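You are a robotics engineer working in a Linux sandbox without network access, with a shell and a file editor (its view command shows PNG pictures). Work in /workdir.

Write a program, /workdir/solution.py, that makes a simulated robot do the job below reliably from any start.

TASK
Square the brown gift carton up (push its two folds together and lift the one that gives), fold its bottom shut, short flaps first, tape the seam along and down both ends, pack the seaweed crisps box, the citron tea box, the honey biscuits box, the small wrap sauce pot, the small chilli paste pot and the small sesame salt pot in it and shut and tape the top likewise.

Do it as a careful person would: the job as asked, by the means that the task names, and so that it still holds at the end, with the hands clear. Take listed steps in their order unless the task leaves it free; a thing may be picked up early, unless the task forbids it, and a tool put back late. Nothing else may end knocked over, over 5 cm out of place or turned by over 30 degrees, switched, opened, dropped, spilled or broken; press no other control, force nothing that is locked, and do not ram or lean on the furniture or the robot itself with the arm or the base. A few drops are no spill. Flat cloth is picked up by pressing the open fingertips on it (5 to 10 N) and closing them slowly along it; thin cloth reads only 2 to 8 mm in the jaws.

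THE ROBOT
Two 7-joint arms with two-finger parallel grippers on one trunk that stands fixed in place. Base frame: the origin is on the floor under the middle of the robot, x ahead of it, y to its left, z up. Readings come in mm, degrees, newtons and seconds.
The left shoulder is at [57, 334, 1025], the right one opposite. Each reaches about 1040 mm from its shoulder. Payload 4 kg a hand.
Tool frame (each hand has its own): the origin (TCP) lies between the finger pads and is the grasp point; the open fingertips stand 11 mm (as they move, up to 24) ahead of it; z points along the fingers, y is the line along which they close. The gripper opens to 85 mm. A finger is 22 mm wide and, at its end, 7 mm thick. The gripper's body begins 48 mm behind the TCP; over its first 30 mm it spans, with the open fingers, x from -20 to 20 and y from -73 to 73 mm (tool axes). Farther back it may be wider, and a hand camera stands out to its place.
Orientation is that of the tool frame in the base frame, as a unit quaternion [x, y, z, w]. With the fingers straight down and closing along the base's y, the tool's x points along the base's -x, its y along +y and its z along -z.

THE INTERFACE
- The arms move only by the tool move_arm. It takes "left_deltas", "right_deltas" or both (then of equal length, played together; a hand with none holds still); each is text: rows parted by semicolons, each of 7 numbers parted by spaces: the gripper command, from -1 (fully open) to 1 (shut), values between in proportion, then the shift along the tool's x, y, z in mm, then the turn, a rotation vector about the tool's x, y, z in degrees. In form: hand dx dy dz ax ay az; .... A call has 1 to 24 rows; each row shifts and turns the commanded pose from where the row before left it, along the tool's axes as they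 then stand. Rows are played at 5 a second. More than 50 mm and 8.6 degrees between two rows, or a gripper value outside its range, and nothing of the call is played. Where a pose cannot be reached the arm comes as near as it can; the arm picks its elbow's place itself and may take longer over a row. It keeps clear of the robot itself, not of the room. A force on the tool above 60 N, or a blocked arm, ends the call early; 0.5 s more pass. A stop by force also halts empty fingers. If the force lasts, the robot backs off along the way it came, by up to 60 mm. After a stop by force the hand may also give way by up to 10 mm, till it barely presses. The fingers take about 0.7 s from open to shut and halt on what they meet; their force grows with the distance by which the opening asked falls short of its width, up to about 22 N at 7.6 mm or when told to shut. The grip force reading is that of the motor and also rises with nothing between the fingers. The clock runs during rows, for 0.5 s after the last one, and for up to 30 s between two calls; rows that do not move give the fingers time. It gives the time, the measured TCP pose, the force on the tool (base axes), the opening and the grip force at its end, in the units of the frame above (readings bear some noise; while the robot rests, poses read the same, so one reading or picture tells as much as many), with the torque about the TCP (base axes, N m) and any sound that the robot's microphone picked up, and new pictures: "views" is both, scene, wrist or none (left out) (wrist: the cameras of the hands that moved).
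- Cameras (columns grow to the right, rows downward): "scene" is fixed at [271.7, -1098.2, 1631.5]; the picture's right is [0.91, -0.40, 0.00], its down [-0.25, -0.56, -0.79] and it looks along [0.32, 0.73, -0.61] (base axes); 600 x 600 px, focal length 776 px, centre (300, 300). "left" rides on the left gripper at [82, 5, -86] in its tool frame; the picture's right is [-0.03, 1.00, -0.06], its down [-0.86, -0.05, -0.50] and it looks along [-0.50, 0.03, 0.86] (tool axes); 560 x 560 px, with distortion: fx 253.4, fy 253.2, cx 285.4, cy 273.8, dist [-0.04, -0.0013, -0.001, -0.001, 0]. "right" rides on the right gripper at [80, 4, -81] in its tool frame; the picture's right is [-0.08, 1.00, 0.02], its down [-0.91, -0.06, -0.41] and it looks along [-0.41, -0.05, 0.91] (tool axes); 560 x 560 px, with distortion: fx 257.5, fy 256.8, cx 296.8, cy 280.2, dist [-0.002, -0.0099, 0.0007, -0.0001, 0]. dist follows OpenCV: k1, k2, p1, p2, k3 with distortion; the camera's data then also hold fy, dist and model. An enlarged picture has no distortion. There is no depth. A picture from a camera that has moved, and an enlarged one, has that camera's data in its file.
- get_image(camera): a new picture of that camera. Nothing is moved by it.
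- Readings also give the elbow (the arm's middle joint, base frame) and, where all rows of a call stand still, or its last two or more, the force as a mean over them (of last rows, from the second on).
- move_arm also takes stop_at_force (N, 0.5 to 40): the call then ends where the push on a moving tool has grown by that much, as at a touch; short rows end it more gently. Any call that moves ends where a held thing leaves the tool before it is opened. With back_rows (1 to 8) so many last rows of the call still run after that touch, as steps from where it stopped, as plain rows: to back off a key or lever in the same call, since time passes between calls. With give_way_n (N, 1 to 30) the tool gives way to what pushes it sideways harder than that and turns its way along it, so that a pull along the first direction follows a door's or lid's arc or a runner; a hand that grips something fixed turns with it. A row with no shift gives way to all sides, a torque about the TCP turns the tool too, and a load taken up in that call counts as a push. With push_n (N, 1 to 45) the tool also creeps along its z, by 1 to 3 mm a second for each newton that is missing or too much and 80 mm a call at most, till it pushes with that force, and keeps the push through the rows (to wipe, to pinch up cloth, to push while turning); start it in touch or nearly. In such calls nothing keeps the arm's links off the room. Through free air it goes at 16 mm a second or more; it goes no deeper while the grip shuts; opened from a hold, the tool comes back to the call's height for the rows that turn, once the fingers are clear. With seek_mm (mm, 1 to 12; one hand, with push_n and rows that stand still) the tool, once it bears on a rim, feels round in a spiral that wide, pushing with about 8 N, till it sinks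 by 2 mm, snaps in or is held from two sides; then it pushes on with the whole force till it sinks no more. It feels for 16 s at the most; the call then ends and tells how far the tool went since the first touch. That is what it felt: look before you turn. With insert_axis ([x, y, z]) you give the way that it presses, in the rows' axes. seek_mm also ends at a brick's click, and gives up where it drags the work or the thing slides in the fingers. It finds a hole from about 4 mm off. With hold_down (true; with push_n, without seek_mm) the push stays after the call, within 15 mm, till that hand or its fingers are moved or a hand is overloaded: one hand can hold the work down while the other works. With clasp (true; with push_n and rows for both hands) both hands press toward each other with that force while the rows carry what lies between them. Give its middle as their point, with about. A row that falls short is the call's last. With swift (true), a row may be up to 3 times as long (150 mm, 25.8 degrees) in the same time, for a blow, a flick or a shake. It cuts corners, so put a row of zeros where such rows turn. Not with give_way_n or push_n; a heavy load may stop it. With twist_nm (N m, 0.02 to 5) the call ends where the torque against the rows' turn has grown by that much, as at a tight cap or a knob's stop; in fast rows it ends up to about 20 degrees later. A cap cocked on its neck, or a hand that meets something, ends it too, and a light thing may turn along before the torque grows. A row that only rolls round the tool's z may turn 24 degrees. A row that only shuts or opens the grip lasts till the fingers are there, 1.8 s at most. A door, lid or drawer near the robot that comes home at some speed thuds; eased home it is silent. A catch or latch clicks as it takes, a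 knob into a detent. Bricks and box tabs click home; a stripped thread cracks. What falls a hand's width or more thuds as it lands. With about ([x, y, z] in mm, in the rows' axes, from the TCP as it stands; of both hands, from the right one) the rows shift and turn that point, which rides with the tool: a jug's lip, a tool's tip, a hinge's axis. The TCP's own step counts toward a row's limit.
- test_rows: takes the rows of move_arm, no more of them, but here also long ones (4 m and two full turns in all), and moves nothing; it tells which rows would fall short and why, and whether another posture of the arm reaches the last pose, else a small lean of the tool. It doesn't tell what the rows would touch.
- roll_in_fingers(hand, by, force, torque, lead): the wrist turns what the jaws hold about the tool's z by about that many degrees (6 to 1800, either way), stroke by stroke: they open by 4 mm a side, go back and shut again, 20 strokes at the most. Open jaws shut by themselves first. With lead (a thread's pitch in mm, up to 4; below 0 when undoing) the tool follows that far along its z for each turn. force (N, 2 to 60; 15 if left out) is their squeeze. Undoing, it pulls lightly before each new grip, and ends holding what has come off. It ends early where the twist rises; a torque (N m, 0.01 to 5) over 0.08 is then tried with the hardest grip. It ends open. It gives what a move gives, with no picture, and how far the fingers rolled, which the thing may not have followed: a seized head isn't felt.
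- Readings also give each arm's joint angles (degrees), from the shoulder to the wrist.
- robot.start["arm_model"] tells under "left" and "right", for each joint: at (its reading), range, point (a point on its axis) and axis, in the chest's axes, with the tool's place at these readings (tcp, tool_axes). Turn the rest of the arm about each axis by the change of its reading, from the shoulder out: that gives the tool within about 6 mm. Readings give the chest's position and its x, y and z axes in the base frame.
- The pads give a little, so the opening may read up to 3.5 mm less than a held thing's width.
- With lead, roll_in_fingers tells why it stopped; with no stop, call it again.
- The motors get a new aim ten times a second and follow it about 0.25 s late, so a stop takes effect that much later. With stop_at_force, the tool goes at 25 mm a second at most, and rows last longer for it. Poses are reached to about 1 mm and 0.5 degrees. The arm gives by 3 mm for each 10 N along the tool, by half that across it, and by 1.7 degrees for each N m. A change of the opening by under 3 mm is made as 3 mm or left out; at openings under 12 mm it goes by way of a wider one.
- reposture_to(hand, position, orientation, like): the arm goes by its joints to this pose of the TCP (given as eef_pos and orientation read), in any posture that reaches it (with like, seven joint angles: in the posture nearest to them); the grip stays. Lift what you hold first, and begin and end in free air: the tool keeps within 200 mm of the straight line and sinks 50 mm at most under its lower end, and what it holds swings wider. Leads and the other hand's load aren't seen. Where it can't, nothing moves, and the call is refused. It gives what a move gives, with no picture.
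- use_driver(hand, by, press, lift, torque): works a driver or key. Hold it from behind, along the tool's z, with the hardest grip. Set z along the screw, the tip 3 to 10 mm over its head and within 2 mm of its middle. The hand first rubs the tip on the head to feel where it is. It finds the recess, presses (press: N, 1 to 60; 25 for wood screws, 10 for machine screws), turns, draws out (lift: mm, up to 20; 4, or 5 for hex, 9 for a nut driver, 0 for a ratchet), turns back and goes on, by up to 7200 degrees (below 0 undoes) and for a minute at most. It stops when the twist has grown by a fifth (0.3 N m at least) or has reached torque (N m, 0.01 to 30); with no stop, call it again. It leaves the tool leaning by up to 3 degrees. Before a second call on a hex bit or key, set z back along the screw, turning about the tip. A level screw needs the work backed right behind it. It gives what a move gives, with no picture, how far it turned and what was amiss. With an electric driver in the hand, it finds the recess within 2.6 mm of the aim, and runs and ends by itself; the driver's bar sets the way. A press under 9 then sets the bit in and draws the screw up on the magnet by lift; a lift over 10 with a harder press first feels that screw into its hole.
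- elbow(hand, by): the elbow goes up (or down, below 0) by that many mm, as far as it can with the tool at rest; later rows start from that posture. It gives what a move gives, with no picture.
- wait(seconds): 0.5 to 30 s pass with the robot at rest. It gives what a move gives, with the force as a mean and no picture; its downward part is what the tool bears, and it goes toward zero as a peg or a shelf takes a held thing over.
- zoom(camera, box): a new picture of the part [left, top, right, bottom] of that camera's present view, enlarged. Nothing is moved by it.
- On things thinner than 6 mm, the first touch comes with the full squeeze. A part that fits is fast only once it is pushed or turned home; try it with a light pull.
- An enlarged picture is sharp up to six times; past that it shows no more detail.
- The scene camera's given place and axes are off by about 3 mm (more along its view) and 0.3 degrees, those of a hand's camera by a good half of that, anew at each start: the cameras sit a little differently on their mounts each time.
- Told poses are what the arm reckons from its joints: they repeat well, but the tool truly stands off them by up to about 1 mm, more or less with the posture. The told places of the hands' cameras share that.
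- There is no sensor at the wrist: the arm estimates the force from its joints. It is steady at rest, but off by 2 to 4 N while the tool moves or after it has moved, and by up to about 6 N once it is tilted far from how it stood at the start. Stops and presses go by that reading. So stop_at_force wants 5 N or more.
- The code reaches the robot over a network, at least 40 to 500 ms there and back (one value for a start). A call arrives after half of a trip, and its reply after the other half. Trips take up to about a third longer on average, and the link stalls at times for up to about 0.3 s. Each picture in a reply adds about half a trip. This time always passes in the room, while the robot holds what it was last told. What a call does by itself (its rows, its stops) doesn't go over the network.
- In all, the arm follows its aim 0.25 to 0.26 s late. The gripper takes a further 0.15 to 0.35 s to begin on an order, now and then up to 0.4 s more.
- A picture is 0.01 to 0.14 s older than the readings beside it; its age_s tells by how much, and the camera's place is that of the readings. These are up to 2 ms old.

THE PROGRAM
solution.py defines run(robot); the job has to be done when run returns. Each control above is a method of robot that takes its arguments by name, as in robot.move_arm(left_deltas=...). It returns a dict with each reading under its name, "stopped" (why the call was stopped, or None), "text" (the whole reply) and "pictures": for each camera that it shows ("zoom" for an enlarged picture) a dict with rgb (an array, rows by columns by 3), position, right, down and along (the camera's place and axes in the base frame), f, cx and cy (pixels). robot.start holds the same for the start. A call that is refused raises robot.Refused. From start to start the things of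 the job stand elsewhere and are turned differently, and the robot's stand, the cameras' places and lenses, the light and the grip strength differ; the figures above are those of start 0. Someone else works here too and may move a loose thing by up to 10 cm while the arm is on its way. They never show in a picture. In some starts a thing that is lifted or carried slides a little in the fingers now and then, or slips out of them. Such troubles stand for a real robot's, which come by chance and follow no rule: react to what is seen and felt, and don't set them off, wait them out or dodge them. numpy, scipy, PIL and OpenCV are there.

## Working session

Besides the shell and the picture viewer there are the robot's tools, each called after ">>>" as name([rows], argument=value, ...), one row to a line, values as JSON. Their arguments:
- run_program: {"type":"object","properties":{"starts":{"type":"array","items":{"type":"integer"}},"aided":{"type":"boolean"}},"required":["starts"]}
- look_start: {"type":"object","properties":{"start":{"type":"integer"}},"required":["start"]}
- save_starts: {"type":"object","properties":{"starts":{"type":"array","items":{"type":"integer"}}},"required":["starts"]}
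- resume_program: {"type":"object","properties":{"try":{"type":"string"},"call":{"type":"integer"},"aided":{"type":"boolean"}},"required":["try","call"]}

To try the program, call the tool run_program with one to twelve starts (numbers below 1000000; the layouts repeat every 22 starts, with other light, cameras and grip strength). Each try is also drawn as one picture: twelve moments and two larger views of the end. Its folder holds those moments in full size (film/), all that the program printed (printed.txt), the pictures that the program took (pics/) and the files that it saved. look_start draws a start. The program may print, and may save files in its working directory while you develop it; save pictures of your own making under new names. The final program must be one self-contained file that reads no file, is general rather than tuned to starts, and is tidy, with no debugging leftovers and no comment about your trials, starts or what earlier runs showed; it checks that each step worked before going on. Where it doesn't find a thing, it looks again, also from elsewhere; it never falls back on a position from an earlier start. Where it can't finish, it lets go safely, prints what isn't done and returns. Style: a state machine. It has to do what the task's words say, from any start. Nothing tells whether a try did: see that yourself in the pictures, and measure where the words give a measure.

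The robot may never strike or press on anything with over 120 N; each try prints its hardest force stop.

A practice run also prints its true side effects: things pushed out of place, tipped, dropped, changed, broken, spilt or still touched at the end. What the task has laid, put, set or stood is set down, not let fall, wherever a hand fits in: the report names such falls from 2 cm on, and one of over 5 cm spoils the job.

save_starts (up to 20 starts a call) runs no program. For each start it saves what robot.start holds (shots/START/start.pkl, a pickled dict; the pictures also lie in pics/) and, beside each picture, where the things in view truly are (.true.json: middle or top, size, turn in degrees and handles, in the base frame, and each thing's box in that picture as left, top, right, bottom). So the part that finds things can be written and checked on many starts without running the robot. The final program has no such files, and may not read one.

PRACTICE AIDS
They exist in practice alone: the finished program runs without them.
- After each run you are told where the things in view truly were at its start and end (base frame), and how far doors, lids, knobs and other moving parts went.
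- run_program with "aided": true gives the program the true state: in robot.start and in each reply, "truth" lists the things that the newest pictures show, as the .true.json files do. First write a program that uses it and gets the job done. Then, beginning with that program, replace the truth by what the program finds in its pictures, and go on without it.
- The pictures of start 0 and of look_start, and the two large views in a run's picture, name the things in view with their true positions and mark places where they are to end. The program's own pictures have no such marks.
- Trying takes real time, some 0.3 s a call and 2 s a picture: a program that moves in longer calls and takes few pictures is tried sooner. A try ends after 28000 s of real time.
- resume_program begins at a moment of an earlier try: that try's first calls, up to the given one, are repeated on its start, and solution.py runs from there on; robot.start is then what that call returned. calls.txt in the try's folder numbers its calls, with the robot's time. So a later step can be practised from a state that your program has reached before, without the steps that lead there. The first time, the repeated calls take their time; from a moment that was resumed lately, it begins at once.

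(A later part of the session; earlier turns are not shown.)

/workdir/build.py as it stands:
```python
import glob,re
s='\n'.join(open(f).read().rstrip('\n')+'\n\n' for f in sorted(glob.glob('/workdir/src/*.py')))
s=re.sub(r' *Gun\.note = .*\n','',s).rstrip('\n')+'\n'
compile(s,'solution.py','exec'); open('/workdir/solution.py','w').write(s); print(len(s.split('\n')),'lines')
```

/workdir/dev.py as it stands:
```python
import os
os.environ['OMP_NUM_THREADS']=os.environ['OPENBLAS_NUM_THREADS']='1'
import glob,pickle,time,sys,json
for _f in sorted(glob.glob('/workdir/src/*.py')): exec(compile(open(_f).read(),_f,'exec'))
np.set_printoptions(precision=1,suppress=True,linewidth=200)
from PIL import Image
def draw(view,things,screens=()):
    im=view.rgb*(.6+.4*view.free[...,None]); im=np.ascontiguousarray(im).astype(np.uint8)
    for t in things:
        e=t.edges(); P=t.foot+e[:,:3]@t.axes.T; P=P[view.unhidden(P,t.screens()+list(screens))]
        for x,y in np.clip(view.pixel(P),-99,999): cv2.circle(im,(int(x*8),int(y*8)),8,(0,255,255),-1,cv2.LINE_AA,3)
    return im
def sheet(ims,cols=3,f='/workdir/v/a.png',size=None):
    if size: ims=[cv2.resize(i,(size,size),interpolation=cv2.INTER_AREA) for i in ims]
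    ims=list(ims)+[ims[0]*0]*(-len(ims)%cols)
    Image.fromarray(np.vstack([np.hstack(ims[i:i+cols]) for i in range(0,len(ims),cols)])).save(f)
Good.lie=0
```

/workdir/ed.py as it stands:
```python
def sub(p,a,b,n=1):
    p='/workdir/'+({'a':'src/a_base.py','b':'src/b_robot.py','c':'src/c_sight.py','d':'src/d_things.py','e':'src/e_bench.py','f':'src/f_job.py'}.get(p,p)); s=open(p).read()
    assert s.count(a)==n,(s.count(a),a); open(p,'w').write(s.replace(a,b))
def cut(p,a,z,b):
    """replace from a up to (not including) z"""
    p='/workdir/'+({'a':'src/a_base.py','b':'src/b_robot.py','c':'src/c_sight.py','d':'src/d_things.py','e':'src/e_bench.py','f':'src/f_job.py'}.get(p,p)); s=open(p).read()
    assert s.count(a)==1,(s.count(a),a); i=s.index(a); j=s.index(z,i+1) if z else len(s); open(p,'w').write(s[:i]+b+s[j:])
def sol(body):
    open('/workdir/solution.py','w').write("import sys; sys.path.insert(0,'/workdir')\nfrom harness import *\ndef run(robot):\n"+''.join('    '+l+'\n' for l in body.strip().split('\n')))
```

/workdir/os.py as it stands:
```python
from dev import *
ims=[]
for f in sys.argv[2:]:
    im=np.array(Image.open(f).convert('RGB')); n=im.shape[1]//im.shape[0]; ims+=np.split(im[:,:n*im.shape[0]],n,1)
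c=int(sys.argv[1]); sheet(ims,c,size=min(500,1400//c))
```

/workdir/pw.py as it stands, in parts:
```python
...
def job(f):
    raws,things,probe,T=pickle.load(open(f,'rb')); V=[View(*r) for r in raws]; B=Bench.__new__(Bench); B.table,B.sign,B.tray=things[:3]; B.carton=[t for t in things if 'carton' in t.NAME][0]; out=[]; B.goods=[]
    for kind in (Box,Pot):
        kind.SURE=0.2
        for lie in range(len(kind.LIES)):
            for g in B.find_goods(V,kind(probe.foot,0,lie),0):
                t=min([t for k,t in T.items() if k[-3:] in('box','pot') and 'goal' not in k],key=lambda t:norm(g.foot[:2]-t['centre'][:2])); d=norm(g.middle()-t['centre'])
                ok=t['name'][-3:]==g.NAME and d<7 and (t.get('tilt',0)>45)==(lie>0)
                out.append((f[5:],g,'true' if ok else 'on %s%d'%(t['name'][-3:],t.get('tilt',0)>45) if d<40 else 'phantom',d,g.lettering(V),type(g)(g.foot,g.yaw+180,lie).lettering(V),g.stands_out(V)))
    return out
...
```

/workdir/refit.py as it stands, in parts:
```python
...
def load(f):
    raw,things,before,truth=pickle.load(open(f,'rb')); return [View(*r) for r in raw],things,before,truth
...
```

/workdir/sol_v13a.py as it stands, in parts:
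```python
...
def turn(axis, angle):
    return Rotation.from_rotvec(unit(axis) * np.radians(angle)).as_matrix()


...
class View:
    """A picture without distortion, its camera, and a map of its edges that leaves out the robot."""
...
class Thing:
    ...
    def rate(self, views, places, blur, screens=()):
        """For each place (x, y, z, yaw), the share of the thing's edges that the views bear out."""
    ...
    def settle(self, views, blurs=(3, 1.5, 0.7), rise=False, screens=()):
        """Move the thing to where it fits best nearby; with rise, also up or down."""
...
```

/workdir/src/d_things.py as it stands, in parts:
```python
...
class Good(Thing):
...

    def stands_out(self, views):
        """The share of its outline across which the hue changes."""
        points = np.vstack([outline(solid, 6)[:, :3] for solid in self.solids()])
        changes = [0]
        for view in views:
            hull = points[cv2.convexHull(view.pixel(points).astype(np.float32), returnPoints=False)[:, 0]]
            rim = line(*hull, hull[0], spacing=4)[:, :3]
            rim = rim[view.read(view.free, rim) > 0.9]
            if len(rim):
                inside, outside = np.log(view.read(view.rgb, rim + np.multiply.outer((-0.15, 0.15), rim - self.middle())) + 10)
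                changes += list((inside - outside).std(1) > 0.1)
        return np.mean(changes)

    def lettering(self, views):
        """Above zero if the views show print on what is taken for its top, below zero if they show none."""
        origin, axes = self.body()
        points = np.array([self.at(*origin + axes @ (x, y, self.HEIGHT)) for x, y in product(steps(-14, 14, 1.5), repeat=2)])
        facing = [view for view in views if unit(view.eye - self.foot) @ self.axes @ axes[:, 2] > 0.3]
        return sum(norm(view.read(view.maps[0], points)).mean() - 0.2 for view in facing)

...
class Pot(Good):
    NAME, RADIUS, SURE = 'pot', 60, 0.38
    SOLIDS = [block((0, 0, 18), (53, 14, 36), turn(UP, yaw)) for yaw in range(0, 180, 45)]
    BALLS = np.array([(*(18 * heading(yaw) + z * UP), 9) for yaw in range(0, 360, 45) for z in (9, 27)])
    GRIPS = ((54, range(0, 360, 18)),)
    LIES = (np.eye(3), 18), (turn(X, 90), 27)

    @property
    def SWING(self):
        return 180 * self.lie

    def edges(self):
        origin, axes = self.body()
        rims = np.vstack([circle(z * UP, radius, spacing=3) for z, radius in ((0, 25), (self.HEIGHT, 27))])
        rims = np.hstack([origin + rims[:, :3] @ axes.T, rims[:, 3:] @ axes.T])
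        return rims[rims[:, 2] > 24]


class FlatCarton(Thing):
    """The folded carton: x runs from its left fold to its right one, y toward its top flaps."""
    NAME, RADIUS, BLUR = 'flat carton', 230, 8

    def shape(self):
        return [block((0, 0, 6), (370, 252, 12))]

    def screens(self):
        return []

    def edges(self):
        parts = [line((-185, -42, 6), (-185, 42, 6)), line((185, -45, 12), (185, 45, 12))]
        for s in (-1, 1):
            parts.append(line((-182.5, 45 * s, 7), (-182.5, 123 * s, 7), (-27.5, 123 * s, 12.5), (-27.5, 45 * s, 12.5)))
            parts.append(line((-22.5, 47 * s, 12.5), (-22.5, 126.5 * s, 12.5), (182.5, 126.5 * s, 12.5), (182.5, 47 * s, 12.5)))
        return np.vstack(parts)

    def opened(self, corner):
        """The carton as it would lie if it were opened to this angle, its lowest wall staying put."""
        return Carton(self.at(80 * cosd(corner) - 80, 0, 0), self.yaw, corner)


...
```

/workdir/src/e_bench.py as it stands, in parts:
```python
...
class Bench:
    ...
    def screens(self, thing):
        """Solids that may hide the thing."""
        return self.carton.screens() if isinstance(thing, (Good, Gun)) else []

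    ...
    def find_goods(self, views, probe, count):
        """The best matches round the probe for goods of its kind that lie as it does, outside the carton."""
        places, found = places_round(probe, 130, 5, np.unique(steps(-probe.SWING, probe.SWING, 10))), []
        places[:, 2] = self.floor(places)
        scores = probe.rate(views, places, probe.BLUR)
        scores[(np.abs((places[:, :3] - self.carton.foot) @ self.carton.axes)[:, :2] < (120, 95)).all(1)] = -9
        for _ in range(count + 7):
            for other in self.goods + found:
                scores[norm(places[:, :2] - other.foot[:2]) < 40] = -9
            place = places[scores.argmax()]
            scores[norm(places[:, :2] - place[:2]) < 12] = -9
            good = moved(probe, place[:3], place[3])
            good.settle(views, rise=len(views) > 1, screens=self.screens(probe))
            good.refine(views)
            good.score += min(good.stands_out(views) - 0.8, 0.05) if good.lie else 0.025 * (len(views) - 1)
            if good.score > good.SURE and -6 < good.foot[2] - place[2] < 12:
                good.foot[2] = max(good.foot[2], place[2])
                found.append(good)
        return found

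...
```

```bash
cd /workdir && ls runs/097*/w_* | tr '\n' ' '; cat > t1.py <<'E'
from dev import *
ims=[]
for f,name,lie in ((sys.argv[1],'honey biscuits box',1),(sys.argv[2],'seaweed crisps box',2)):
    raws,things,probe,T=pickle.load(open(f,'rb')); V=[View(*r) for r in raws]
    t=T[name]; print(t,probe.foot); C=[t for t in things if 'carton' in t.NAME][0]
    g=Box([*t['centre'][:2],736],-50.5,lie); print('%.2f'%g.settle(V,rise=True,screens=C.screens()),g.foot,g.yaw,['%.2f'%g.rate([v],np.append(g.foot,g.yaw)[None],.7)[0] for v in V],g.stands_out(V),[g.stands_out([v]) for v in V])
    ims+=[draw(v,[g]) for v in V]
sheet(ims,3,size=450)
E
./py t1.py runs/097*/w_445.pkl $(ls runs/097*/w_51[5-9]* runs/097*/w_52[0-2]* 2>/dev/null | head -1)
```

```text
runs/097_start128/w_264.pkl runs/097_start128/w_272.pkl runs/097_start128/w_437.pkl runs/097_start128/w_445.pkl runs/097_start128/w_512.pkl runs/097_start128/w_520.pkl runs/097_start128/w_528.pkl runs/097_start128/w_537.pkl runs/097_start128/w_546.pkl runs/097_start128/w_555.pkl runs/097_start128/w_563.pkl runs/097_start128/w_571.pkl runs/097_start128/w_579.pkl runs/097_start128/w_590.pkl runs/097_start128/w_597.pkl {'name': 'honey biscuits box', 'centre': [567.0, 81.0, 760.0], 'size': [72.0, 46.0, 36.0], 'yaw': -51.0, 'tilt': 90, 'foot_top_z': [737.0, 783.0]} [565.9  79.9 736.1]
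0.58 [566.7  80.5 736.7] -50.837591707027364 ['0.62', '0.52', '0.58'] 0.6403940886699507 [np.float64(0.6417910447761194), np.float64(0.6911764705882353), np.float64(0.5714285714285714)]
{'name': 'seaweed crisps box', 'centre': [567.0, 82.0, 773.0], 'size': [72.0, 46.0, 36.0], 'yaw': 67.0, 'tilt': 90, 'foot_top_z': [737.0, 809.0]} [566.5  80.8 736.1]
0.55 [566.7  81.7 736.8] -50.5 ['0.61', '0.48', '0.55'] 0.5467980295566502 [np.float64(0.5294117647058824), np.float64(0.625), np.float64(0.46153846153846156)]
```

View /workdir/v/a.png

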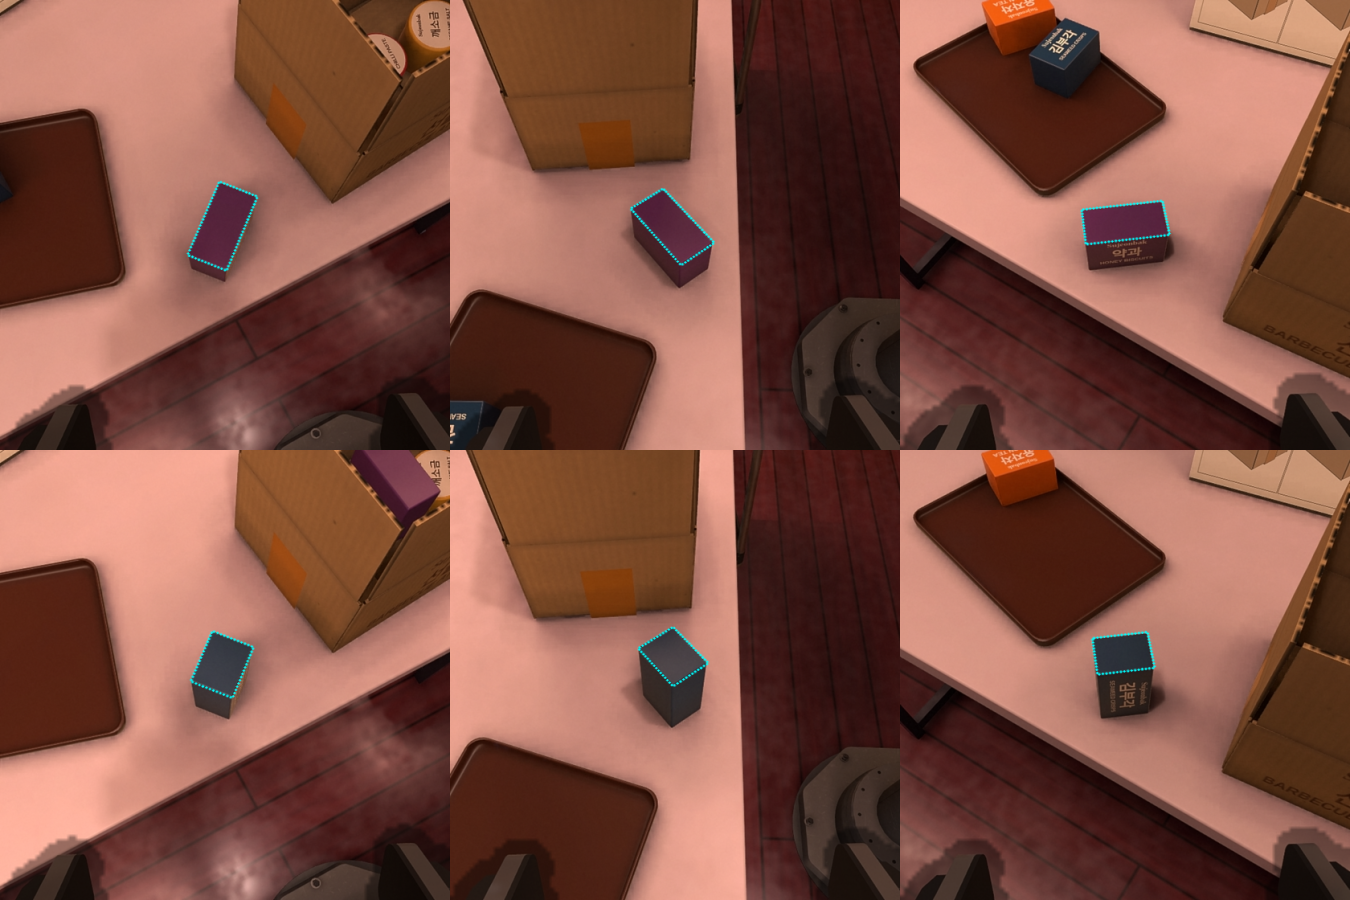

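```bash
cd /workdir && python3 - <<'E'
from ed import *
cut('d',"    def stands_out(self, views):","    def lettering","")
sub('e',"good.score += min(good.stands_out(views) - 0.8, 0.05) if good.lie else 0.025 * (len(views) - 1)","good.score += 0.025 * (len(views) - 1)")
sub('d',"""    LIES = (np.eye(3), 18), (turn(X, 90), 27)
""","""    LIES = (np.eye(3), 18), (turn(X, 90), 27)
    RIMS = (0, 25), (36, 27)
""")
sub('d',"for z, radius in ((0, 25), (self.HEIGHT, 27))])","for z, radius in self.RIMS])")
sub('d',"""        return rims[rims[:, 2] > 24]
""",'''        return rims[rims[:, 2] > 24]

    def refine(self, views):
        """Any straight edge may pass for one rim of a lying pot, so both have to be seen."""
        super().refine(views)
        part = deepcopy(self)
        for rim in self.RIMS if self.lie else ():
            part.RIMS = (rim,)
            self.score = min(self.score, 2 * part.rate(views, np.append(self.foot, self.yaw)[None], 1)[0])
''')
sub('pw.py',",g.stands_out(V)))",",0))")
E
time ./py pw.py runs/097*/w_[24]* runs/097*/w_5[1-4]* runs/096*/w_458* runs/095*/w_30* runs/095*/w_35* runs/094*/w_* runs/091*/w_29* runs/091*/w_31*
```

```text
box 0 on box0: 0.31/0.0 0.31/0.0 on box1: 0.44/0.0 0.28/0.0 on pot0: 0.35/0.0 0.32/0.0 on pot1: 0.29/0.0 0.25/0.0 phantom: 0.32/0.0 0.31/0.0 true: 0.51/0.0 0.54/0.0 0.54/0.0 0.59/0.0 0.60/0.0 0.61/0.0
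box 1 on box0: 0.40/0.0 0.29/0.0 on box1: 0.32/0.0 on pot1: 0.27/0.0 0.26/0.0 phantom: 0.32/0.0 0.29/0.0 true: 0.63/0.0
box 2 on box0: 0.28/0.0 0.27/0.0 on box1: 0.31/0.0 0.31/0.0 on pot0: 0.25/0.0 0.23/0.0 on pot1: 0.21/0.0 phantom: 0.30/0.0 0.29/0.0 true: 0.60/0.0 0.63/0.0 0.68/0.0 0.70/0.0
pot 0 on box0: 0.31/0.0 0.31/0.0 on box1: 0.21/0.0 0.21/0.0 on pot1: 0.32/0.0 0.30/0.0 phantom: 0.24/0.0 0.24/0.0 true: 0.59/0.0 0.62/0.0 0.65/0.0 0.71/0.0 0.72/0.0 0.72/0.0
pot 1 on box0: 0.36/0.0 0.31/0.0 on box1: 0.44/0.0 phantom: 0.41/0.0 0.36/0.0 true: 0.50/0.0 0.52/0.0 0.58/0.0 0.64/0.0
097_start128/w_272.pkl pot 1 0.64 d=1.3 letters 0.01 -0.13 out 0.00
097_start128/w_445.pkl box 1 0.63 d=0.7 letters 0.16 -0.12 out 0.00
097_start128/w_520.pkl box 2 0.60 d=0.4 letters 0.11 -0.17 out 0.00
097_start128/w_537.pkl box 2 0.63 d=0.4 letters 0.07 -0.14 out 0.00
094_start121/w_372.pkl box 2 0.68 d=1.2 letters 0.13 -0.03 out 0.00
094_start121/w_380.pkl box 2 0.70 d=1.2 letters 0.15 -0.03 out 0.00
094_start121/w_388.pkl pot 1 0.58 d=2.3 letters 0.00 -0.02 out 0.00
091_start121/w_298.pkl pot 1 0.50 d=2.5 letters 0.00 -0.10 out 0.00
091_start121/w_315.pkl pot 1 0.52 d=2.8 letters 0.00 -0.08 out 0.00
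real	1m41.579s
user	3m4.226s
sys	0m7.176s
```

```bash
cd /workdir && python3 - <<'E'
from ed import *
cut('d',"        part = deepcopy(self)\n        for rim in self.RIMS if","\n\nclass FlatCarton",'''        if self.lie:
            part, place = deepcopy(self), np.append(self.foot, self.yaw)[None]
            for rim in self.RIMS:
                part.RIMS = (rim,)
                self.score = min(self.score, 2 * part.rate(views, place, 1)[0])
            self.score *= 0.85
''')
sub('d','so both have to be seen."""','so both have to be seen, and well."""')
E
sed -n 170,262p src/d_things.py; cat solution.py
```

```text
        self.foot, self.yaw = centres[scores.argmax()] - self.axes @ self.HANDLE.centre, yaw_of(self.axes[:, 0])


class Good(Thing):
    """One of the six goods. A grip is a width and the yaws toward which the hand may lean with it.

    A lie is a turn of its body and the height of its middle; the first is upright, the others come of a fall.
    """
    BLUR, HEIGHT = 3, 36

    def __init__(self, foot, yaw, lie=0):
        super().__init__(foot, yaw)
        self.lie = lie

    def body(self):
        axes, height = self.LIES[self.lie]
        return height * UP - axes[:, 2] * self.HEIGHT / 2, axes

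    def shape(self):
        return placed(self.SOLIDS, *self.body())

    def balls(self):
        return carried(self.BALLS, *self.body())

    def grasp(self, azimuth, tilt):
        origin, axes = self.body()
        return self.at(*origin + 31 * axes[:, 2]), self.axes @ axes @ leaning(heading(azimuth), tilt)

    def lettering(self, views):
        """Above zero if the views show print on what is taken for its top, below zero if they show none."""
        origin, axes = self.body()
        points = np.array([self.at(*origin + axes @ (x, y, self.HEIGHT)) for x, y in product(steps(-14, 14, 1.5), repeat=2)])
        facing = [view for view in views if unit(view.eye - self.foot) @ self.axes @ axes[:, 2] > 0.3]
        return sum(norm(view.read(view.maps[0], points)).mean() - 0.2 for view in facing)

    def refine(self, views):
        """Of the two ends of a good that lies tipped over, the printed one is its top."""
        if self.lie and type(self)(self.foot, self.yaw + 180, self.lie).lettering(views) > self.lettering(views):
            self.yaw += 180


class Box(Good):
    NAME, RADIUS, SWING, SURE = 'box', 70, 90, 0.44
    SOLIDS = [block((0, 0, 18), (72, 46, 36))]
    BALLS = np.array(list(product((-29, 0, 29), (-16, 16), (9, 27), (9,))), float)
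    GRIPS = (46, (0, 180)), (72, (90, 270))
    LIES = (np.eye(3), 18), (turn(X, 90), 23), (turn(X, 90) @ turn(UP, 90), 36)

    def edges(self):
        edges = outline(self.shape()[0], 3)
        return edges[edges[:, 2] > edges[:, 2].max() - 1]


class Pot(Good):
    NAME, RADIUS, SURE = 'pot', 60, 0.38
    SOLIDS = [block((0, 0, 18), (53, 14, 36), turn(UP, yaw)) for yaw in range(0, 180, 45)]
    BALLS = np.array([(*(18 * heading(yaw) + z * UP), 9) for yaw in range(0, 360, 45) for z in (9, 27)])
    GRIPS = ((54, range(0, 360, 18)),)
    LIES = (np.eye(3), 18), (turn(X, 90), 27)
    RIMS = (0, 25), (36, 27)

    @property
    def SWING(self):
        return 180 * self.lie

    def edges(self):
        origin, axes = self.body()
        rims = np.vstack([circle(z * UP, radius, spacing=3) for z, radius in self.RIMS])
        rims = np.hstack([origin + rims[:, :3] @ axes.T, rims[:, 3:] @ axes.T])
        return rims[rims[:, 2] > 24]

    def refine(self, views):
        """Any straight edge may pass for one rim of a lying pot, so both have to be seen, and well."""
        super().refine(views)
        if self.lie:
            part, place = deepcopy(self), np.append(self.foot, self.yaw)[None]
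            for rim in self.RIMS:
                part.RIMS = (rim,)
                self.score = min(self.score, 2 * part.rate(views, place, 1)[0])
            self.score *= 0.85


class FlatCarton(Thing):
    """The folded carton: x runs from its left fold to its right one, y toward its top flaps."""
    NAME, RADIUS, BLUR = 'flat carton', 230, 8

    def shape(self):
        return [block((0, 0, 6), (370, 252, 12))]

    def screens(self):
        return []

    def edges(self):
import sys; sys.path.insert(0,'/workdir')
from harness import *
def run(robot):
    job,_=restore(robot,'084_start128',231)
    def where(): log([(t['name'][:12],t['centre'],t.get('tilt')) for c in ('scene','left') for t in robot.get_image(camera=c)['truth'] if t['name'][-3:] in('box','pot') and 'goal' not in t['name'] and t.get('tilt')]); N[0]+=2
    for kind,lie in ((Pot,1),(Box,1),(Box,2)):
        while not isinstance(job.carton.slot(job.packed),kind): checkpoint(job,'pack'); job.pack()
        good=min((g for g in job.goods if isinstance(g,kind)),key=lambda g:g.foot[1])
        s=tipping(job,good,lie,0); log('TIPPED',s and (s.foot,s.yaw)); where()
        checkpoint(job,'count_goods'); job.count_goods(); n=job.packed
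        while any(g.lie for g in job.goods) or job.packed==n:
            checkpoint(job,'pack'); job.pack(); where()
```

>>> resume_program(try="084_start128", call=231, aided=true)

```text
start 128: the program ran to its end; ended at 1555 s after 373 calls; force stops 0; side effects: none; picture: runs/098_start128/film.png
truly, at the start (base frame, mm): seaweed crisps box middle [736.0, 261.0, 759.0], turned 1.0 degrees; brown gift carton inside top [669.0, -49.0, 821.0], turned -106.0 degrees; citron tea box middle [760.0, 342.0, 759.0], turned 149.0 degrees; honey biscuits box middle [704.0, 197.0, 759.0], turned 10.0 degrees; small wrap sauce pot middle [641.0, 278.0, 759.0], turned 87.0 degrees; small chilli paste pot middle [626.0, 195.0, 759.0], turned 41.0 degrees; small sesame salt pot middle [674.0, 353.0, 759.0], turned 82.0 degrees; goods tray middle [694.0, 273.0, 743.0], turned 164.0 degrees; brown gift carton back bottom flap middle [580.0, -190.0, 749.0], turned to 0.0 degrees (shut 90.0, open 0.0); brown gift carton front bottom flap middle [624.0, -36.0, 739.0], turned to 0.0 degrees (shut 90.0, open 0.0); brown gift carton left bottom flap middle [635.0, -13.0, 746.0], turned to 0.0 degrees (shut 90.0, open 0.0); brown gift carton right bottom flap middle [577.0, -215.0, 742.0], turned to -0.0 degrees (shut 90.0, open 0.0)
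truly, at the end (base frame, mm): brown gift carton middle [722.0, -119.0, 785.0], turned -85.0 degrees; seaweed crisps box middle [635.0, -72.0, 799.0], turned 5.0 degrees; citron tea box middle [760.0, 342.0, 759.0], turned 149.0 degrees; honey biscuits box middle [640.0, -130.0, 797.0], turned 5.0 degrees; small wrap sauce pot middle [635.0, -66.0, 763.0], turned -148.0 degrees; small sesame salt pot middle [646.0, -192.0, 763.0], turned -22.0 degrees; brown gift carton left top flap middle [632.0, -23.0, 867.0], turned to -0.0 degrees (shut 90.0, open 0.0); brown gift carton back top flap middle [561.0, -139.0, 871.0], turned to 1.3 degrees (shut 90.0, open 0.0); brown gift carton front top flap middle [722.0, -119.0, 871.0], turned to -0.2 degrees (shut 90.0, open 0.0); brown gift carton left wall middle [632.0, -23.0, 785.0], turned to 87.6 degrees (shut 90.0, open 0.0); brown gift carton right top flap middle [650.0, -236.0, 867.0], turned to 0.0 degrees (shut 90.0, open 0.0); brown gift carton back wall middle [560.0, -139.0, 785.0], turned to 92.4 degrees (shut 90.0, open 0.0); brown gift carton left bottom flap middle [637.0, -63.0, 743.0], turned to 89.9 degrees (shut 90.0, open 0.0); brown gift carton front bottom flap middle [682.0, -122.0, 739.0], turned to 90.2 degrees (shut 90.0, open 0.0); brown gift carton back bottom flap middle [600.0, -136.0, 739.0], turned to 90.2 degrees (shut 90.0, open 0.0); brown gift carton right wall middle [650.0, -236.0, 785.0], turned to 87.6 degrees (shut 90.0, open 0.0)
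truly, parts that move: brown gift carton back bottom flap turns from 90 (shut) to 0 (open) degrees: 0 at the start, 0 to 90.2 on the way, 90.2 at the end; brown gift carton front bottom flap turns from 90 (shut) to 0 (open) degrees: 0 at the start, 0 to 90.2 on the way, 90.2 at the end; brown gift carton left bottom flap turns from 90 (shut) to 0 (open) degrees: 0 at the start, 0 to 89.9 on the way, 89.9 at the end; brown gift carton right bottom flap turns from 90 (shut) to 0 (open) degrees: -0 at the start, -0 to 89.9 on the way, 89.9 at the end; brown gift carton right top flap turns from 90 (shut) to 0 (open) degrees: 0 at the start, 0 to 0 on the way, 0 at the end; brown gift carton back top flap turns from 90 (shut) to 0 (open) degrees: 1.3 at the start, 1.3 to 1.3 on the way, 1.3 at the end; brown gift carton right wall turns from 90 (shut) to 0 (open) degrees: 87.6 at the start, 87.6 to 87.6 on the way, 87.6 at the end; brown gift carton back wall turns from 90 (shut) to 0 (open) degrees: 92.4 at the start, 92.4 to 92.4 on the way, 92.4 at the end
```

```bash
cd /workdir && grep -v "STRAY\|confirm carton" runs/098_start128/log.txt | cut -c1-180 | head -70
```

```text
   234 confirm pot [625.6 195.5 740.1] 33.0 s=0.68 err [-0.4 0.5 -0.9] -8
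   REFUSED reposture_to left [45. 48. 10. 106. -98. -45. 35.] [53. 35. 41. 108. -43. 21. 92.]
TIPPED (array([567.6, 80. , 736.1]), -50.59967434333805)
[('small chilli', [567.0, 79.0, 764.0], 88), ('small chilli', [567.0, 79.0, 764.0], 88)]
250 COUNT_GOODS t=677 real=55
   254 packed False pot [641.3 -134.8 739.6] 14.5 s=0.16 err [74.3 -213.8 6.6] 81
   272 goods pot0 0.73 err [0.1 0.4 -0.2] -80; box0 0.66 err [0.6 0.1 -0.9] -1; pot0 0.65 err [-0.4 0.6 -0.9] 63; box0 0.64 err [-0.4 -0.1 -0.2] 0; box0 0.64 err [-0.4 0.1 -0.2] -0
272 PACK t=754 real=137
   277 confirm pot [568.8 79.2 736.1] -50.0 s=0.65 err [1.8 0.2 3.1] 16
[]
292 PACK t=801 real=188
   298 confirm pot [568.3 83.4 736.1] -73.1 s=0.62 err [-0.7 3.4 -0.9] 41
   313 packed True pot [639.5 -128.4 739.6] 3.9 s=0.63 err [-2.5 -1.4 -1.4] 8
[('small chilli', [642.0, -127.0, 761.0], 4), ('small chilli', [642.0, -127.0, 761.0], 4)]
315 PACK t=858 real=254
   318 confirm pot [639.6 277.4 740.1] -35.1 s=0.67 err [-1.4 -0.6 -0.9] 58
333 PACK t=913 real=319
   338 confirm pot [566.3 83.5 736.1] -29.7 s=0.50 err [-0.7 3.5 -0.9] 83
   353 packed True pot [632.8 -68.5 743.1] 8.6 s=0.48 err [-2.2 -2.5 -1.9] -23
353 PACK t=969 real=383
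   358 confirm pot [672.7 351.8 740.8] -4.9 s=0.67 err [-1.3 -1.2 -0.2] -87
371 PACK t=1020 real=433
   378 confirm pot [566.3 82.8 736.1] -18.7 s=0.54 err [0.3 2.8 -0.9] -49
   393 packed True pot [647.7 -192.4 743.1] 12.3 s=0.58 err [1.7 -0.4 -1.9] 34
   396 confirm box [705.1 196.1 740.8] 9.7 s=0.62 err [1.1 -0.9 -0.2] -0
TIPPED (array([565.9, 80. , 736.1]), -50.50277927875044)
[('honey biscui', [567.0, 81.0, 760.0], 90), ('small chilli', [642.0, -127.0, 761.0], 4), ('honey biscui', [567.0, 81.0, 760.0], 90), ('small chilli', [642.0, -127.0, 761.0], 4)]
420 COUNT_GOODS t=1120 real=539
   424 packed False box [652.7 -131.2 775.6] 2.9 s=0.24 err [85.7 -212.2 38.6] 53
   441 goods box0 0.66 err [0.8 -0.1 -0.9] -1; box0 0.63 err [-0.7 -0.4 0.3] 0; box1 0.62 err [0.2 -0.3 -0.4] -0;
441 PACK t=1190 real=604
   445 confirm box [567.8 80.1 736.6] -51.4 s=0.56 err [0.8 -0.9 -0.4] -1
   REFUSED reposture_to left [48. 37. 9. 127. -39. -37. 63.] [57. 52. 7. 93. -118. -59. 42.]
[('small chilli', [642.0, -127.0, 761.0], 4), ('small chilli', [642.0, -127.0, 761.0], 4)]
466 PACK t=1252 real=670
   471 confirm box [567.4 79.7 736.1] -50.7 s=0.40 err [2.4 0.7 -0.9] 0
   500 packed True box [638.1 -132.4 775.6] 5.0 s=0.56 err [-1.9 -2.4 -1.4] -0
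[('honey biscui', [640.0, -130.0, 797.0], 4), ('small chilli', [642.0, -127.0, 761.0], 4), ('honey biscui', [640.0, -130.0, 797.0], 4), ('small chilli', [642.0, -127.0, 761.0], 4)]
   505 confirm box [736.6 261.2 741.3] 1.1 s=0.67 err [0.6 0.2 0.3] 0
TIPPED (array([564.9, 79.5, 736.1]), -50.4816063968417)
[('seaweed cris', [566.0, 81.0, 773.0], 90), ('honey biscui', [640.0, -130.0, 797.0], 4), ('small chilli', [642.0, -127.0, 761.0], 4), ('seaweed cris', [566.0, 81.0, 773.0], 90), (
530 COUNT_GOODS t=1379 real=806
   534 packed False box [647. -80.4 779.1] 0.5 s=0.23 err [7. 49.6 2.1] -4
   552 goods box0 0.66 err [1. -0.1 -0.9] -1; box2 0.62 err [0.2 -0.7 0.] -21;
552 PACK t=1447 real=870
   557 confirm box [566. 79.1 737.] -51.3 s=0.62 err [0. -1.9 0.] -21
[('honey biscui', [640.0, -130.0, 797.0], 4), ('small chilli', [642.0, -127.0, 761.0], 4), ('honey biscui', [640.0, -130.0, 797.0], 4), ('small chilli', [642.0, -127.0, 761.0], 4)]
576 PACK t=1502 real=922
   581 confirm box [567.9 79.6 736.1] -50.2 s=0.41 err [1.9 0.6 -0.9] 1
   600 packed True box [636.2 -70.7 779.1] 5.0 s=0.44 err [1.2 1.3 -1.9] -0
[('honey biscui', [640.0, -130.0, 797.0], 4), ('small chilli', [642.0, -127.0, 761.0], 4), ('honey biscui', [640.0, -130.0, 797.0], 4), ('small chilli', [642.0, -127.0, 761.0], 4)]
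```

```bash
cd /workdir && cp runs/095_start128/solution.py solution.py && sed -i 's/troubles=7/troubles=6/' solution.py
```

```text
(no output)
```

>>> resume_program(try="084_start128", call=231, aided=true)

```text
start 128: the program ran to its end; ended at 1689 s after 419 calls; force stops 0; side effects: none; picture: runs/099_start128/film.png
truly, at the start (base frame, mm): seaweed crisps box middle [736.0, 261.0, 759.0], turned 1.0 degrees; brown gift carton inside top [669.0, -49.0, 821.0], turned -106.0 degrees; citron tea box middle [760.0, 342.0, 759.0], turned 149.0 degrees; honey biscuits box middle [704.0, 197.0, 759.0], turned 10.0 degrees; small wrap sauce pot middle [641.0, 278.0, 759.0], turned 87.0 degrees; small chilli paste pot middle [626.0, 195.0, 759.0], turned 41.0 degrees; small sesame salt pot middle [674.0, 353.0, 759.0], turned 82.0 degrees; goods tray middle [694.0, 273.0, 743.0], turned 164.0 degrees; brown gift carton back bottom flap middle [580.0, -190.0, 749.0], turned to 0.0 degrees (shut 90.0, open 0.0); brown gift carton front bottom flap middle [624.0, -36.0, 739.0], turned to 0.0 degrees (shut 90.0, open 0.0); brown gift carton left bottom flap middle [635.0, -13.0, 746.0], turned to 0.0 degrees (shut 90.0, open 0.0); brown gift carton right bottom flap middle [577.0, -215.0, 742.0], turned to -0.0 degrees (shut 90.0, open 0.0)
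truly, at the end (base frame, mm): brown gift carton middle [733.0, -186.0, 785.0], turned -90.0 degrees; seaweed crisps box middle [654.0, -130.0, 799.0], turned 180.0 degrees; citron tea box middle [652.0, -250.0, 799.0], turned 180.0 degrees; honey biscuits box middle [653.0, -191.0, 795.0], turned 179.0 degrees; small chilli paste pot middle [651.0, -189.0, 759.0], turned -102.0 degrees; small sesame salt pot middle [650.0, -252.0, 763.0], turned -47.0 degrees; brown gift carton left top flap middle [652.0, -82.0, 867.0], turned to -0.0 degrees (shut 90.0, open 0.0); brown gift carton right top flap middle [651.0, -295.0, 867.0], turned to 0.0 degrees (shut 90.0, open 0.0); brown gift carton back top flap middle [571.0, -191.0, 871.0], turned to 1.3 degrees (shut 90.0, open 0.0); brown gift carton left wall middle [652.0, -82.0, 785.0], turned to 87.6 degrees (shut 90.0, open 0.0); brown gift carton right wall middle [651.0, -295.0, 785.0], turned to 87.6 degrees (shut 90.0, open 0.0); brown gift carton back wall middle [570.0, -191.0, 785.0], turned to 92.4 degrees (shut 90.0, open 0.0); brown gift carton front top flap middle [733.0, -186.0, 871.0], turned to -0.2 degrees (shut 90.0, open 0.0); brown gift carton left bottom flap middle [653.0, -122.0, 743.0], turned to 89.8 degrees (shut 90.0, open 0.0); brown gift carton right bottom flap middle [650.0, -255.0, 743.0], turned to 89.8 degrees (shut 90.0, open 0.0); brown gift carton back bottom flap middle [610.0, -192.0, 739.0], turned to 90.1 degrees (shut 90.0, open 0.0)
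truly, parts that move: brown gift carton back bottom flap turns from 90 (shut) to 0 (open) degrees: 0 at the start, 0 to 90.2 on the way, 90.1 at the end; brown gift carton front bottom flap turns from 90 (shut) to 0 (open) degrees: 0 at the start, 0 to 90.2 on the way, 90.1 at the end; brown gift carton left bottom flap turns from 90 (shut) to 0 (open) degrees: 0 at the start, 0 to 89.9 on the way, 89.8 at the end; brown gift carton right bottom flap turns from 90 (shut) to 0 (open) degrees: -0 at the start, -0 to 89.9 on the way, 89.8 at the end; brown gift carton right top flap turns from 90 (shut) to 0 (open) degrees: 0 at the start, 0 to 0 on the way, 0 at the end; brown gift carton back top flap turns from 90 (shut) to 0 (open) degrees: 1.3 at the start, 1.3 to 1.3 on the way, 1.3 at the end; brown gift carton right wall turns from 90 (shut) to 0 (open) degrees: 87.6 at the start, 87.6 to 87.6 on the way, 87.6 at the end; brown gift carton back wall turns from 90 (shut) to 0 (open) degrees: 92.4 at the start, 92.4 to 92.4 on the way, 92.4 at the end
```

```bash
cd /workdir && grep -v "STRAY\|confirm carton\|locate\|REFUSED" runs/099_start128/log.txt | cut -c1-180 | tail -42
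```

```text
   362 confirm pot [544.8 36.1 736.3] 10.4 s=0.52 err [-3.2 1.1 -0.7] 23
   377 packed True pot [650.7 -123.2 743.1] 7.8 s=0.47 err [-1.3 -0.2 -1.9] -45
377 PACK t=1061 real=439
   382 confirm pot [673.5 351.6 740.6] 26.3 s=0.68 err [-0.5 -1.4 -0.4] -56
396 PACK t=1113 real=492
   403 confirm pot [560.8 24.9 736.1] -17.5 s=0.55 err [-0.2 2.9 -0.9] -24
   418 packed True pot [651.8 -252.6 743.1] -1.0 s=0.58 err [1.8 -0.6 -1.9] 46
418 PACK t=1164 real=543
   421 confirm box [705.9 196.3 740.8] 10.0 s=0.52 err [0.9 -0.7 -0.2] 0
DROPPED 448 honey biscuits box from [-351.6 31.4 111.7] to [-367.1 32.7 27.9] tilt 8
FAILED 448 Trouble('dropped') pack:662 reach:63 approach:291 travel:156
448 !PACK t=1210 real=593
449 INSPECT t=1213 real=595
455 COUNT_GOODS t=1226 real=609
   457 packed False box [662.3 -191.9 775.6] 2.1 s=0.25 err [-22.7 -369.9 34.6] -3
   465 goods box0 0.65 err [-0.2 0.1 -0.9] -1; box0 0.62 err [-0.7 -0.4 0.1] 0; box0 0.53 err [-0.2 2.6 2.8] 1;
465 PACK t=1259 real=644
   468 confirm box [685.6 178.6 743.8] 4.7 s=0.53 err [0.6 0.6 2.8] -0
485 PACK t=1307 real=691
   491 confirm box [560.8 20.9 736.1] -53.9 s=0.45 err [-2.2 -1.1 -0.9] 0
   515 packed True box [655.2 -190.4 775.6] -0.3 s=0.46 err [2.2 0.6 -1.4] 1
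515 PACK t=1372 real=766
   518 confirm box [736.3 261. 741.1] 0.9 s=0.55 err [0.3 0. 0.1] -0
DROPPED 536 seaweed crisps box from [-390. 29.7 88.8] to [-385.5 27.4 22.9] tilt 0
FAILED 536 Trouble('dropped') pack:662 reach:63 approach:291 travel:156
536 !PACK t=1408 real=811
537 INSPECT t=1411 real=812
543 COUNT_GOODS t=1425 real=827
   546 packed False box [663.6 -136.2 779.1] 2.2 s=0.25 err [10.6 54.8 2.1] 3
   554 goods box0 0.66 err [1. -0.1 -0.9] -1; box0 0.66 err [-0.4 0.6 0.3] -1;
554 PACK t=1462 real=867
   557 confirm box [682.2 195.6 741.3] 41.3 s=0.62 err [0.2 -1.4 0.3] -1
573 PACK t=1510 real=916
   579 confirm box [562.2 19.8 736.1] -54.5 s=0.44 err [-1.8 -1.2 -0.9] 1
   598 packed True box [655.5 -129.7 779.1] -0.0 s=0.48 err [1.5 0.3 -1.9] -0
598 PACK t=1573 real=989
   601 confirm box [759.2 342.5 740.1] -31.4 s=0.67 err [-0.8 0.5 -0.9] -0
619 PACK t=1622 real=1045
   624 confirm box [561.5 24. 736.1] -54.2 s=0.42 err [-2.5 1. -0.9] -0
   643 packed True box [654. -250.2 779.1] -0.3 s=0.55 err [2. -0.2 -1.9] -0
643 INSPECT t=1674 real=1106
650 FOLD_SHORT_FLAPS t=1688 real=1121
```

```bash
cd /workdir && python3 build.py && cp solution.py sol_v14a.py && rm -rf src_bak14 && cp -r src src_bak14 && wc -l solution.py && head -30 solution.py && (python3 -m pyflakes solution.py 2>/dev/null || true)
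```

```text
2140 lines
2139 solution.py
"""Square up a flat gift carton, shut and tape its bottom, pack six goods, shut and tape its top.

Lengths are in mm and angles in degrees. A pose is a pair (position, rotation matrix) in the base frame.
Everything is found with the hand cameras, by fitting the edges of simple models to their pictures.
"""
import re
from collections import Counter, namedtuple
from contextlib import suppress
from copy import deepcopy
from itertools import product

import cv2
import numpy as np
from scipy.spatial.transform import Rotation

HANDS = ('left', 'right')
SIDE = {'left': -1, 'right': 1}
OTHER = {'left': 'right', 'right': 'left'}
X, Y, UP = np.eye(3)


class Trouble(Exception):
    """A step did not come off."""


# ---------------------------------------------------------------- geometry

Solid = namedtuple('Solid', 'centre axes half')
```

>>> run_program(starts=[143,144,145,146,147,148,149,150,151,152,153])

```text
start 143: the program ran to its end; ended at 1703 s after 647 calls; force stops 0; side effects: none; picture: runs/100_start143/film.png
truly, at the start (base frame, mm): brown gift carton middle [685.0, -283.0, 745.0], turned -112.0 degrees; seaweed crisps box middle [799.0, 54.0, 765.0], turned 89.0 degrees; brown gift carton inside top [649.0, -269.0, 827.0], turned -112.0 degrees; citron tea box middle [715.0, 46.0, 765.0], turned -54.0 degrees; honey biscuits box middle [622.0, 28.0, 765.0], turned 100.0 degrees; small wrap sauce pot middle [713.0, -57.0, 765.0], turned -65.0 degrees; small chilli paste pot middle [641.0, -47.0, 765.0], turned 47.0 degrees; small sesame salt pot middle [797.0, -29.0, 765.0], turned -39.0 degrees; brown gift carton back bottom flap middle [546.0, -400.0, 755.0], turned to 0.0 degrees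 (shut 90.0, open 0.0); brown gift carton back wall middle [626.0, -432.0, 755.0], turned to 178.0 degrees (shut 90.0, open 0.0); brown gift carton front bottom flap middle [605.0, -251.0, 745.0], turned to 0.0 degrees (shut 90.0, open 0.0); brown gift carton left bottom flap middle [618.0, -230.0, 752.0], turned to 0.0 degrees (shut 90.0, open 0.0); brown gift carton left wall middle [695.0, -260.0, 752.0], turned to 2.0 degrees (shut 90.0, open 0.0); brown gift carton back top flap middle [706.0, -464.0, 755.0], turned to 0.0 degrees (shut 90.0, open 0.0); brown gift carton front top flap middle [766.0, -315.0, 745.0], turned to 0.0 degrees (shut 90.0, open 0.0); brown gift carton left top flap middle [771.0, -291.0, 752.0], turned to 0.0 degrees (shut 90.0, open 0.0)
truly, at the end (base frame, mm): brown gift carton middle [740.0, -327.0, 791.0], turned -93.0 degrees; seaweed crisps box middle [657.0, -384.0, 805.0], turned -3.0 degrees; brown gift carton inside top [659.0, -323.0, 751.0], turned -93.0 degrees; citron tea box middle [663.0, -265.0, 805.0], turned -3.0 degrees; honey biscuits box middle [659.0, -326.0, 801.0], turned -3.0 degrees; small wrap sauce pot middle [660.0, -326.0, 765.0], turned -146.0 degrees; small chilli paste pot middle [663.0, -264.0, 769.0], turned -6.0 degrees; small sesame salt pot middle [658.0, -386.0, 769.0], turned -166.0 degrees; brown gift carton right top flap middle [654.0, -392.0, 833.0], turned to 90.0 degrees (shut 90.0, open 0.0); brown gift carton back top flap middle [617.0, -326.0, 836.0], turned to 90.3 degrees (shut 90.0, open 0.0); brown gift carton right wall middle [653.0, -433.0, 791.0], turned to 88.1 degrees (shut 90.0, open 0.0); brown gift carton back wall middle [577.0, -324.0, 791.0], turned to 91.9 degrees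 (shut 90.0, open 0.0); brown gift carton front top flap middle [700.0, -325.0, 836.0], turned to 90.3 degrees (shut 90.0, open 0.0); red tape gun middle [653.0, -648.0, 772.0], turned -29.0 degrees; brown gift carton left top flap middle [663.0, -260.0, 833.0], turned to 90.0 degrees (shut 90.0, open 0.0)
truly, parts that move: brown gift carton back bottom flap turns from 90 (shut) to 0 (open) degrees: 0 at the start, 0 to 90.3 on the way, 90 at the end; brown gift carton back wall turns from 90 (shut) to 0 (open) degrees: 178 at the start, 45 to 178 on the way, 91.9 at the end; brown gift carton front bottom flap turns from 90 (shut) to 0 (open) degrees: 0 at the start, 0 to 90.3 on the way, 90 at the end; brown gift carton left bottom flap turns from 90 (shut) to 0 (open) degrees: 0 at the start, 0 to 91.7 on the way, 89.7 at the end; brown gift carton left wall turns from 90 (shut) to 0 (open) degrees: 2 at the start, 2 to 90.9 on the way, 88.1 at the end; brown gift carton back top flap turns from 90 (shut) to 0 (open) degrees: 0 at the start, -0.1 to 90.3 on the way, 90.3 at the end; brown gift carton front top flap turns from 90 (shut) to 0 (open) degrees: 0 at the start, -0.3 to 90.3 on the way, 90.3 at the end; brown gift carton left top flap turns from 90 (shut) to 0 (open) degrees: 0 at the start, 0 to 92.2 on the way, 90 at the end
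Trouble in tape: the right hand has lost what it held
Trouble in pack: the right hand met something on its way
The carton is packed, shut and taped.

start 144: the program ran to its end; ended at 1560 s after 581 calls; force stops 0; side effects: none; picture: runs/100_start144/film.png
truly, at the start (base frame, mm): brown gift carton middle [654.0, -176.0, 739.0], turned -71.0 degrees; seaweed crisps box middle [630.0, 191.0, 759.0], turned 29.0 degrees; brown gift carton inside top [617.0, -189.0, 820.0], turned -71.0 degrees; citron tea box middle [643.0, 108.0, 759.0], turned -21.0 degrees; honey biscuits box middle [646.0, 34.0, 759.0], turned -4.0 degrees; small wrap sauce pot middle [554.0, 78.0, 759.0], turned -7.0 degrees; small chilli paste pot middle [536.0, 157.0, 759.0], turned 1.0 degrees; small sesame salt pot middle [564.0, 9.0, 759.0], turned 171.0 degrees; goods tray middle [600.0, 100.0, 743.0], turned -171.0 degrees; brown gift carton left bottom flap middle [568.0, -179.0, 745.0], turned to 0.0 degrees (shut 90.0, open 0.0); brown gift carton front bottom flap middle [573.0, -204.0, 739.0], turned to 0.0 degrees (shut 90.0, open 0.0); brown gift carton left wall middle [646.0, -152.0, 745.0], turned to 2.0 degrees (shut 90.0, open 0.0); brown gift carton back bottom flap middle [625.0, -355.0, 748.0], turned to 0.0 degrees (shut 90.0, open 0.0); brown gift carton right bottom flap middle [637.0, -377.0, 741.0], turned to -0.0 degrees (shut 90.0, open 0.0)
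truly, at the end (base frame, mm): brown gift carton middle [727.0, -254.0, 784.0], turned -92.0 degrees; seaweed crisps box middle [645.0, -308.0, 798.0], turned -5.0 degrees; brown gift carton inside top [645.0, -251.0, 745.0], turned -92.0 degrees; citron tea box middle [647.0, -195.0, 798.0], turned -2.0 degrees; honey biscuits box middle [646.0, -256.0, 794.0], turned 179.0 degrees; small wrap sauce pot middle [647.0, -194.0, 762.0], turned 92.0 degrees; small chilli paste pot middle [645.0, -311.0, 762.0], turned -97.0 degrees; small sesame salt pot middle [644.0, -254.0, 758.0], turned 172.0 degrees; brown gift carton right top flap middle [642.0, -320.0, 826.0], turned to 90.0 degrees (shut 90.0, open 0.0); brown gift carton right wall middle [642.0, -361.0, 784.0], turned to 88.0 degrees (shut 90.0, open 0.0); brown gift carton back top flap middle [604.0, -256.0, 830.0], turned to 90.3 degrees (shut 90.0, open 0.0); brown gift carton back wall middle [563.0, -254.0, 784.0], turned to 92.1 degrees (shut 90.0, open 0.0); brown gift carton front top flap middle [686.0, -253.0, 830.0], turned to 90.3 degrees (shut 90.0, open 0.0)
truly, parts that move: brown gift carton left bottom flap turns from 90 (shut) to 0 (open) degrees: 0 at the start, 0 to 92.2 on the way, 89.7 at the end; brown gift carton front bottom flap turns from 90 (shut) to 0 (open) degrees: 0 at the start, -0.1 to 90.3 on the way, 90 at the end; brown gift carton left wall turns from 90 (shut) to 0 (open) degrees: 2 at the start, 2 to 90.8 on the way, 88 at the end; brown gift carton back bottom flap turns from 90 (shut) to 0 (open) degrees: 0 at the start, 0 to 90.3 on the way, 90 at the end; brown gift carton right bottom flap turns from 90 (shut) to 0 (open) degrees: -0 at the start, -0 to 92.4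 on the way, 89.7 at the end; brown gift carton right wall turns from 90 (shut) to 0 (open) degrees: 2 at the start, 2 to 135 on the way, 88 at the end; brown gift carton back wall turns from 90 (shut) to 0 (open) degrees: 178 at the start, 45 to 178 on the way, 92.1 at the end; brown gift carton right top flap turns from 90 (shut) to 0 (open) degrees: -0 at the start, -0 to 93.5 on the way, 90 at the end
Trouble in take_gun: the tape gun is not where it was
Trouble in pack: the box is not where it was
The carton is packed, shut and taped.

start 145: the program ran to its end; ended at 1194 s after 504 calls; force stops 0; side effects: none; picture: runs/100_start145/film.png
truly, at the start (base frame, mm): brown gift carton middle [646.0, -16.0, 739.0], turned -79.0 degrees; seaweed crisps box middle [583.0, 181.0, 759.0], turned 112.0 degrees; brown gift carton inside top [607.0, -24.0, 820.0], turned -79.0 degrees; citron tea box middle [748.0, 172.0, 759.0], turned -89.0 degrees; honey biscuits box middle [648.0, 179.0, 759.0], turned 108.0 degrees; small wrap sauce pot middle [592.0, 265.0, 759.0], turned 16.0 degrees; small chilli paste pot middle [762.0, 264.0, 759.0], turned 179.0 degrees; small sesame salt pot middle [686.0, 263.0, 759.0], turned -40.0 degrees; brown gift carton front bottom flap middle [561.0, -33.0, 739.0], turned to 0.0 degrees (shut 90.0, open 0.0); brown gift carton left bottom flap middle [560.0, -7.0, 745.0], turned to 0.0 degrees (shut 90.0, open 0.0); brown gift carton back bottom flap middle [592.0, -189.0, 748.0], turned to 0.0 degrees (shut 90.0, open 0.0); brown gift carton right bottom flap middle [600.0, -213.0, 741.0], turned to -0.0 degrees (shut 90.0, open 0.0); goods tray middle [671.0, 217.0, 743.0], turned 84.0 degrees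; brown gift carton left wall middle [641.0, 9.0, 745.0], turned to 2.0 degrees (shut 90.0, open 0.0); brown gift carton back wall middle [676.0, -173.0, 748.0], turned to 178.0 degrees (shut 90.0, open 0.0); brown gift carton right wall middle [681.0, -198.0, 741.0], turned to 2.0 degrees (shut 90.0, open 0.0)
truly, at the end (base frame, mm): brown gift carton middle [736.0, -69.0, 784.0], turned -81.0 degrees; seaweed crisps box middle [668.0, -144.0, 798.0], turned 9.0 degrees; brown gift carton inside top [656.0, -82.0, 745.0], turned -81.0 degrees; honey biscuits box middle [648.0, -27.0, 798.0], turned -171.0 degrees; small wrap sauce pot middle [647.0, -24.0, 762.0], turned 87.0 degrees; small chilli paste pot middle [668.0, -144.0, 762.0], turned 120.0 degrees; small sesame salt pot middle [657.0, -84.0, 758.0], turned 50.0 degrees
truly, parts that move: brown gift carton front bottom flap turns from 90 (shut) to 0 (open) degrees: 0 at the start, -0.2 to 90.3 on the way, 90 at the end; brown gift carton left bottom flap turns from 90 (shut) to 0 (open) degrees: 0 at the start, 0 to 92 on the way, 89.7 at the end; brown gift carton back bottom flap turns from 90 (shut) to 0 (open) degrees: 0 at the start, 0 to 90.3 on the way, 90 at the end; brown gift carton right bottom flap turns from 90 (shut) to 0 (open) degrees: -0 at the start, -0 to 91.5 on the way, 89.7 at the end; brown gift carton left wall turns from 90 (shut) to 0 (open) degrees: 2 at the start, 2 to 90.6 on the way, 88 at the end; brown gift carton back wall turns from 90 (shut) to 0 (open) degrees: 178 at the start, 45 to 178 on the way, 92 at the end; brown gift carton right wall turns from 90 (shut) to 0 (open) degrees: 2 at the start, 2 to 135 on the way, 88 at the end; brown gift carton back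 top flap turns from 90 (shut) to 0 (open) degrees: 0 at the start, 0 to 90.3 on the way, 90.3 at the end
Trouble in take_gun: the tape gun is not where it was
The carton is packed, shut and taped.

start 146: the program ran to its end; ended at 1487 s after 631 calls; force stops 0; side effects: none; picture: runs/100_start146/film.png
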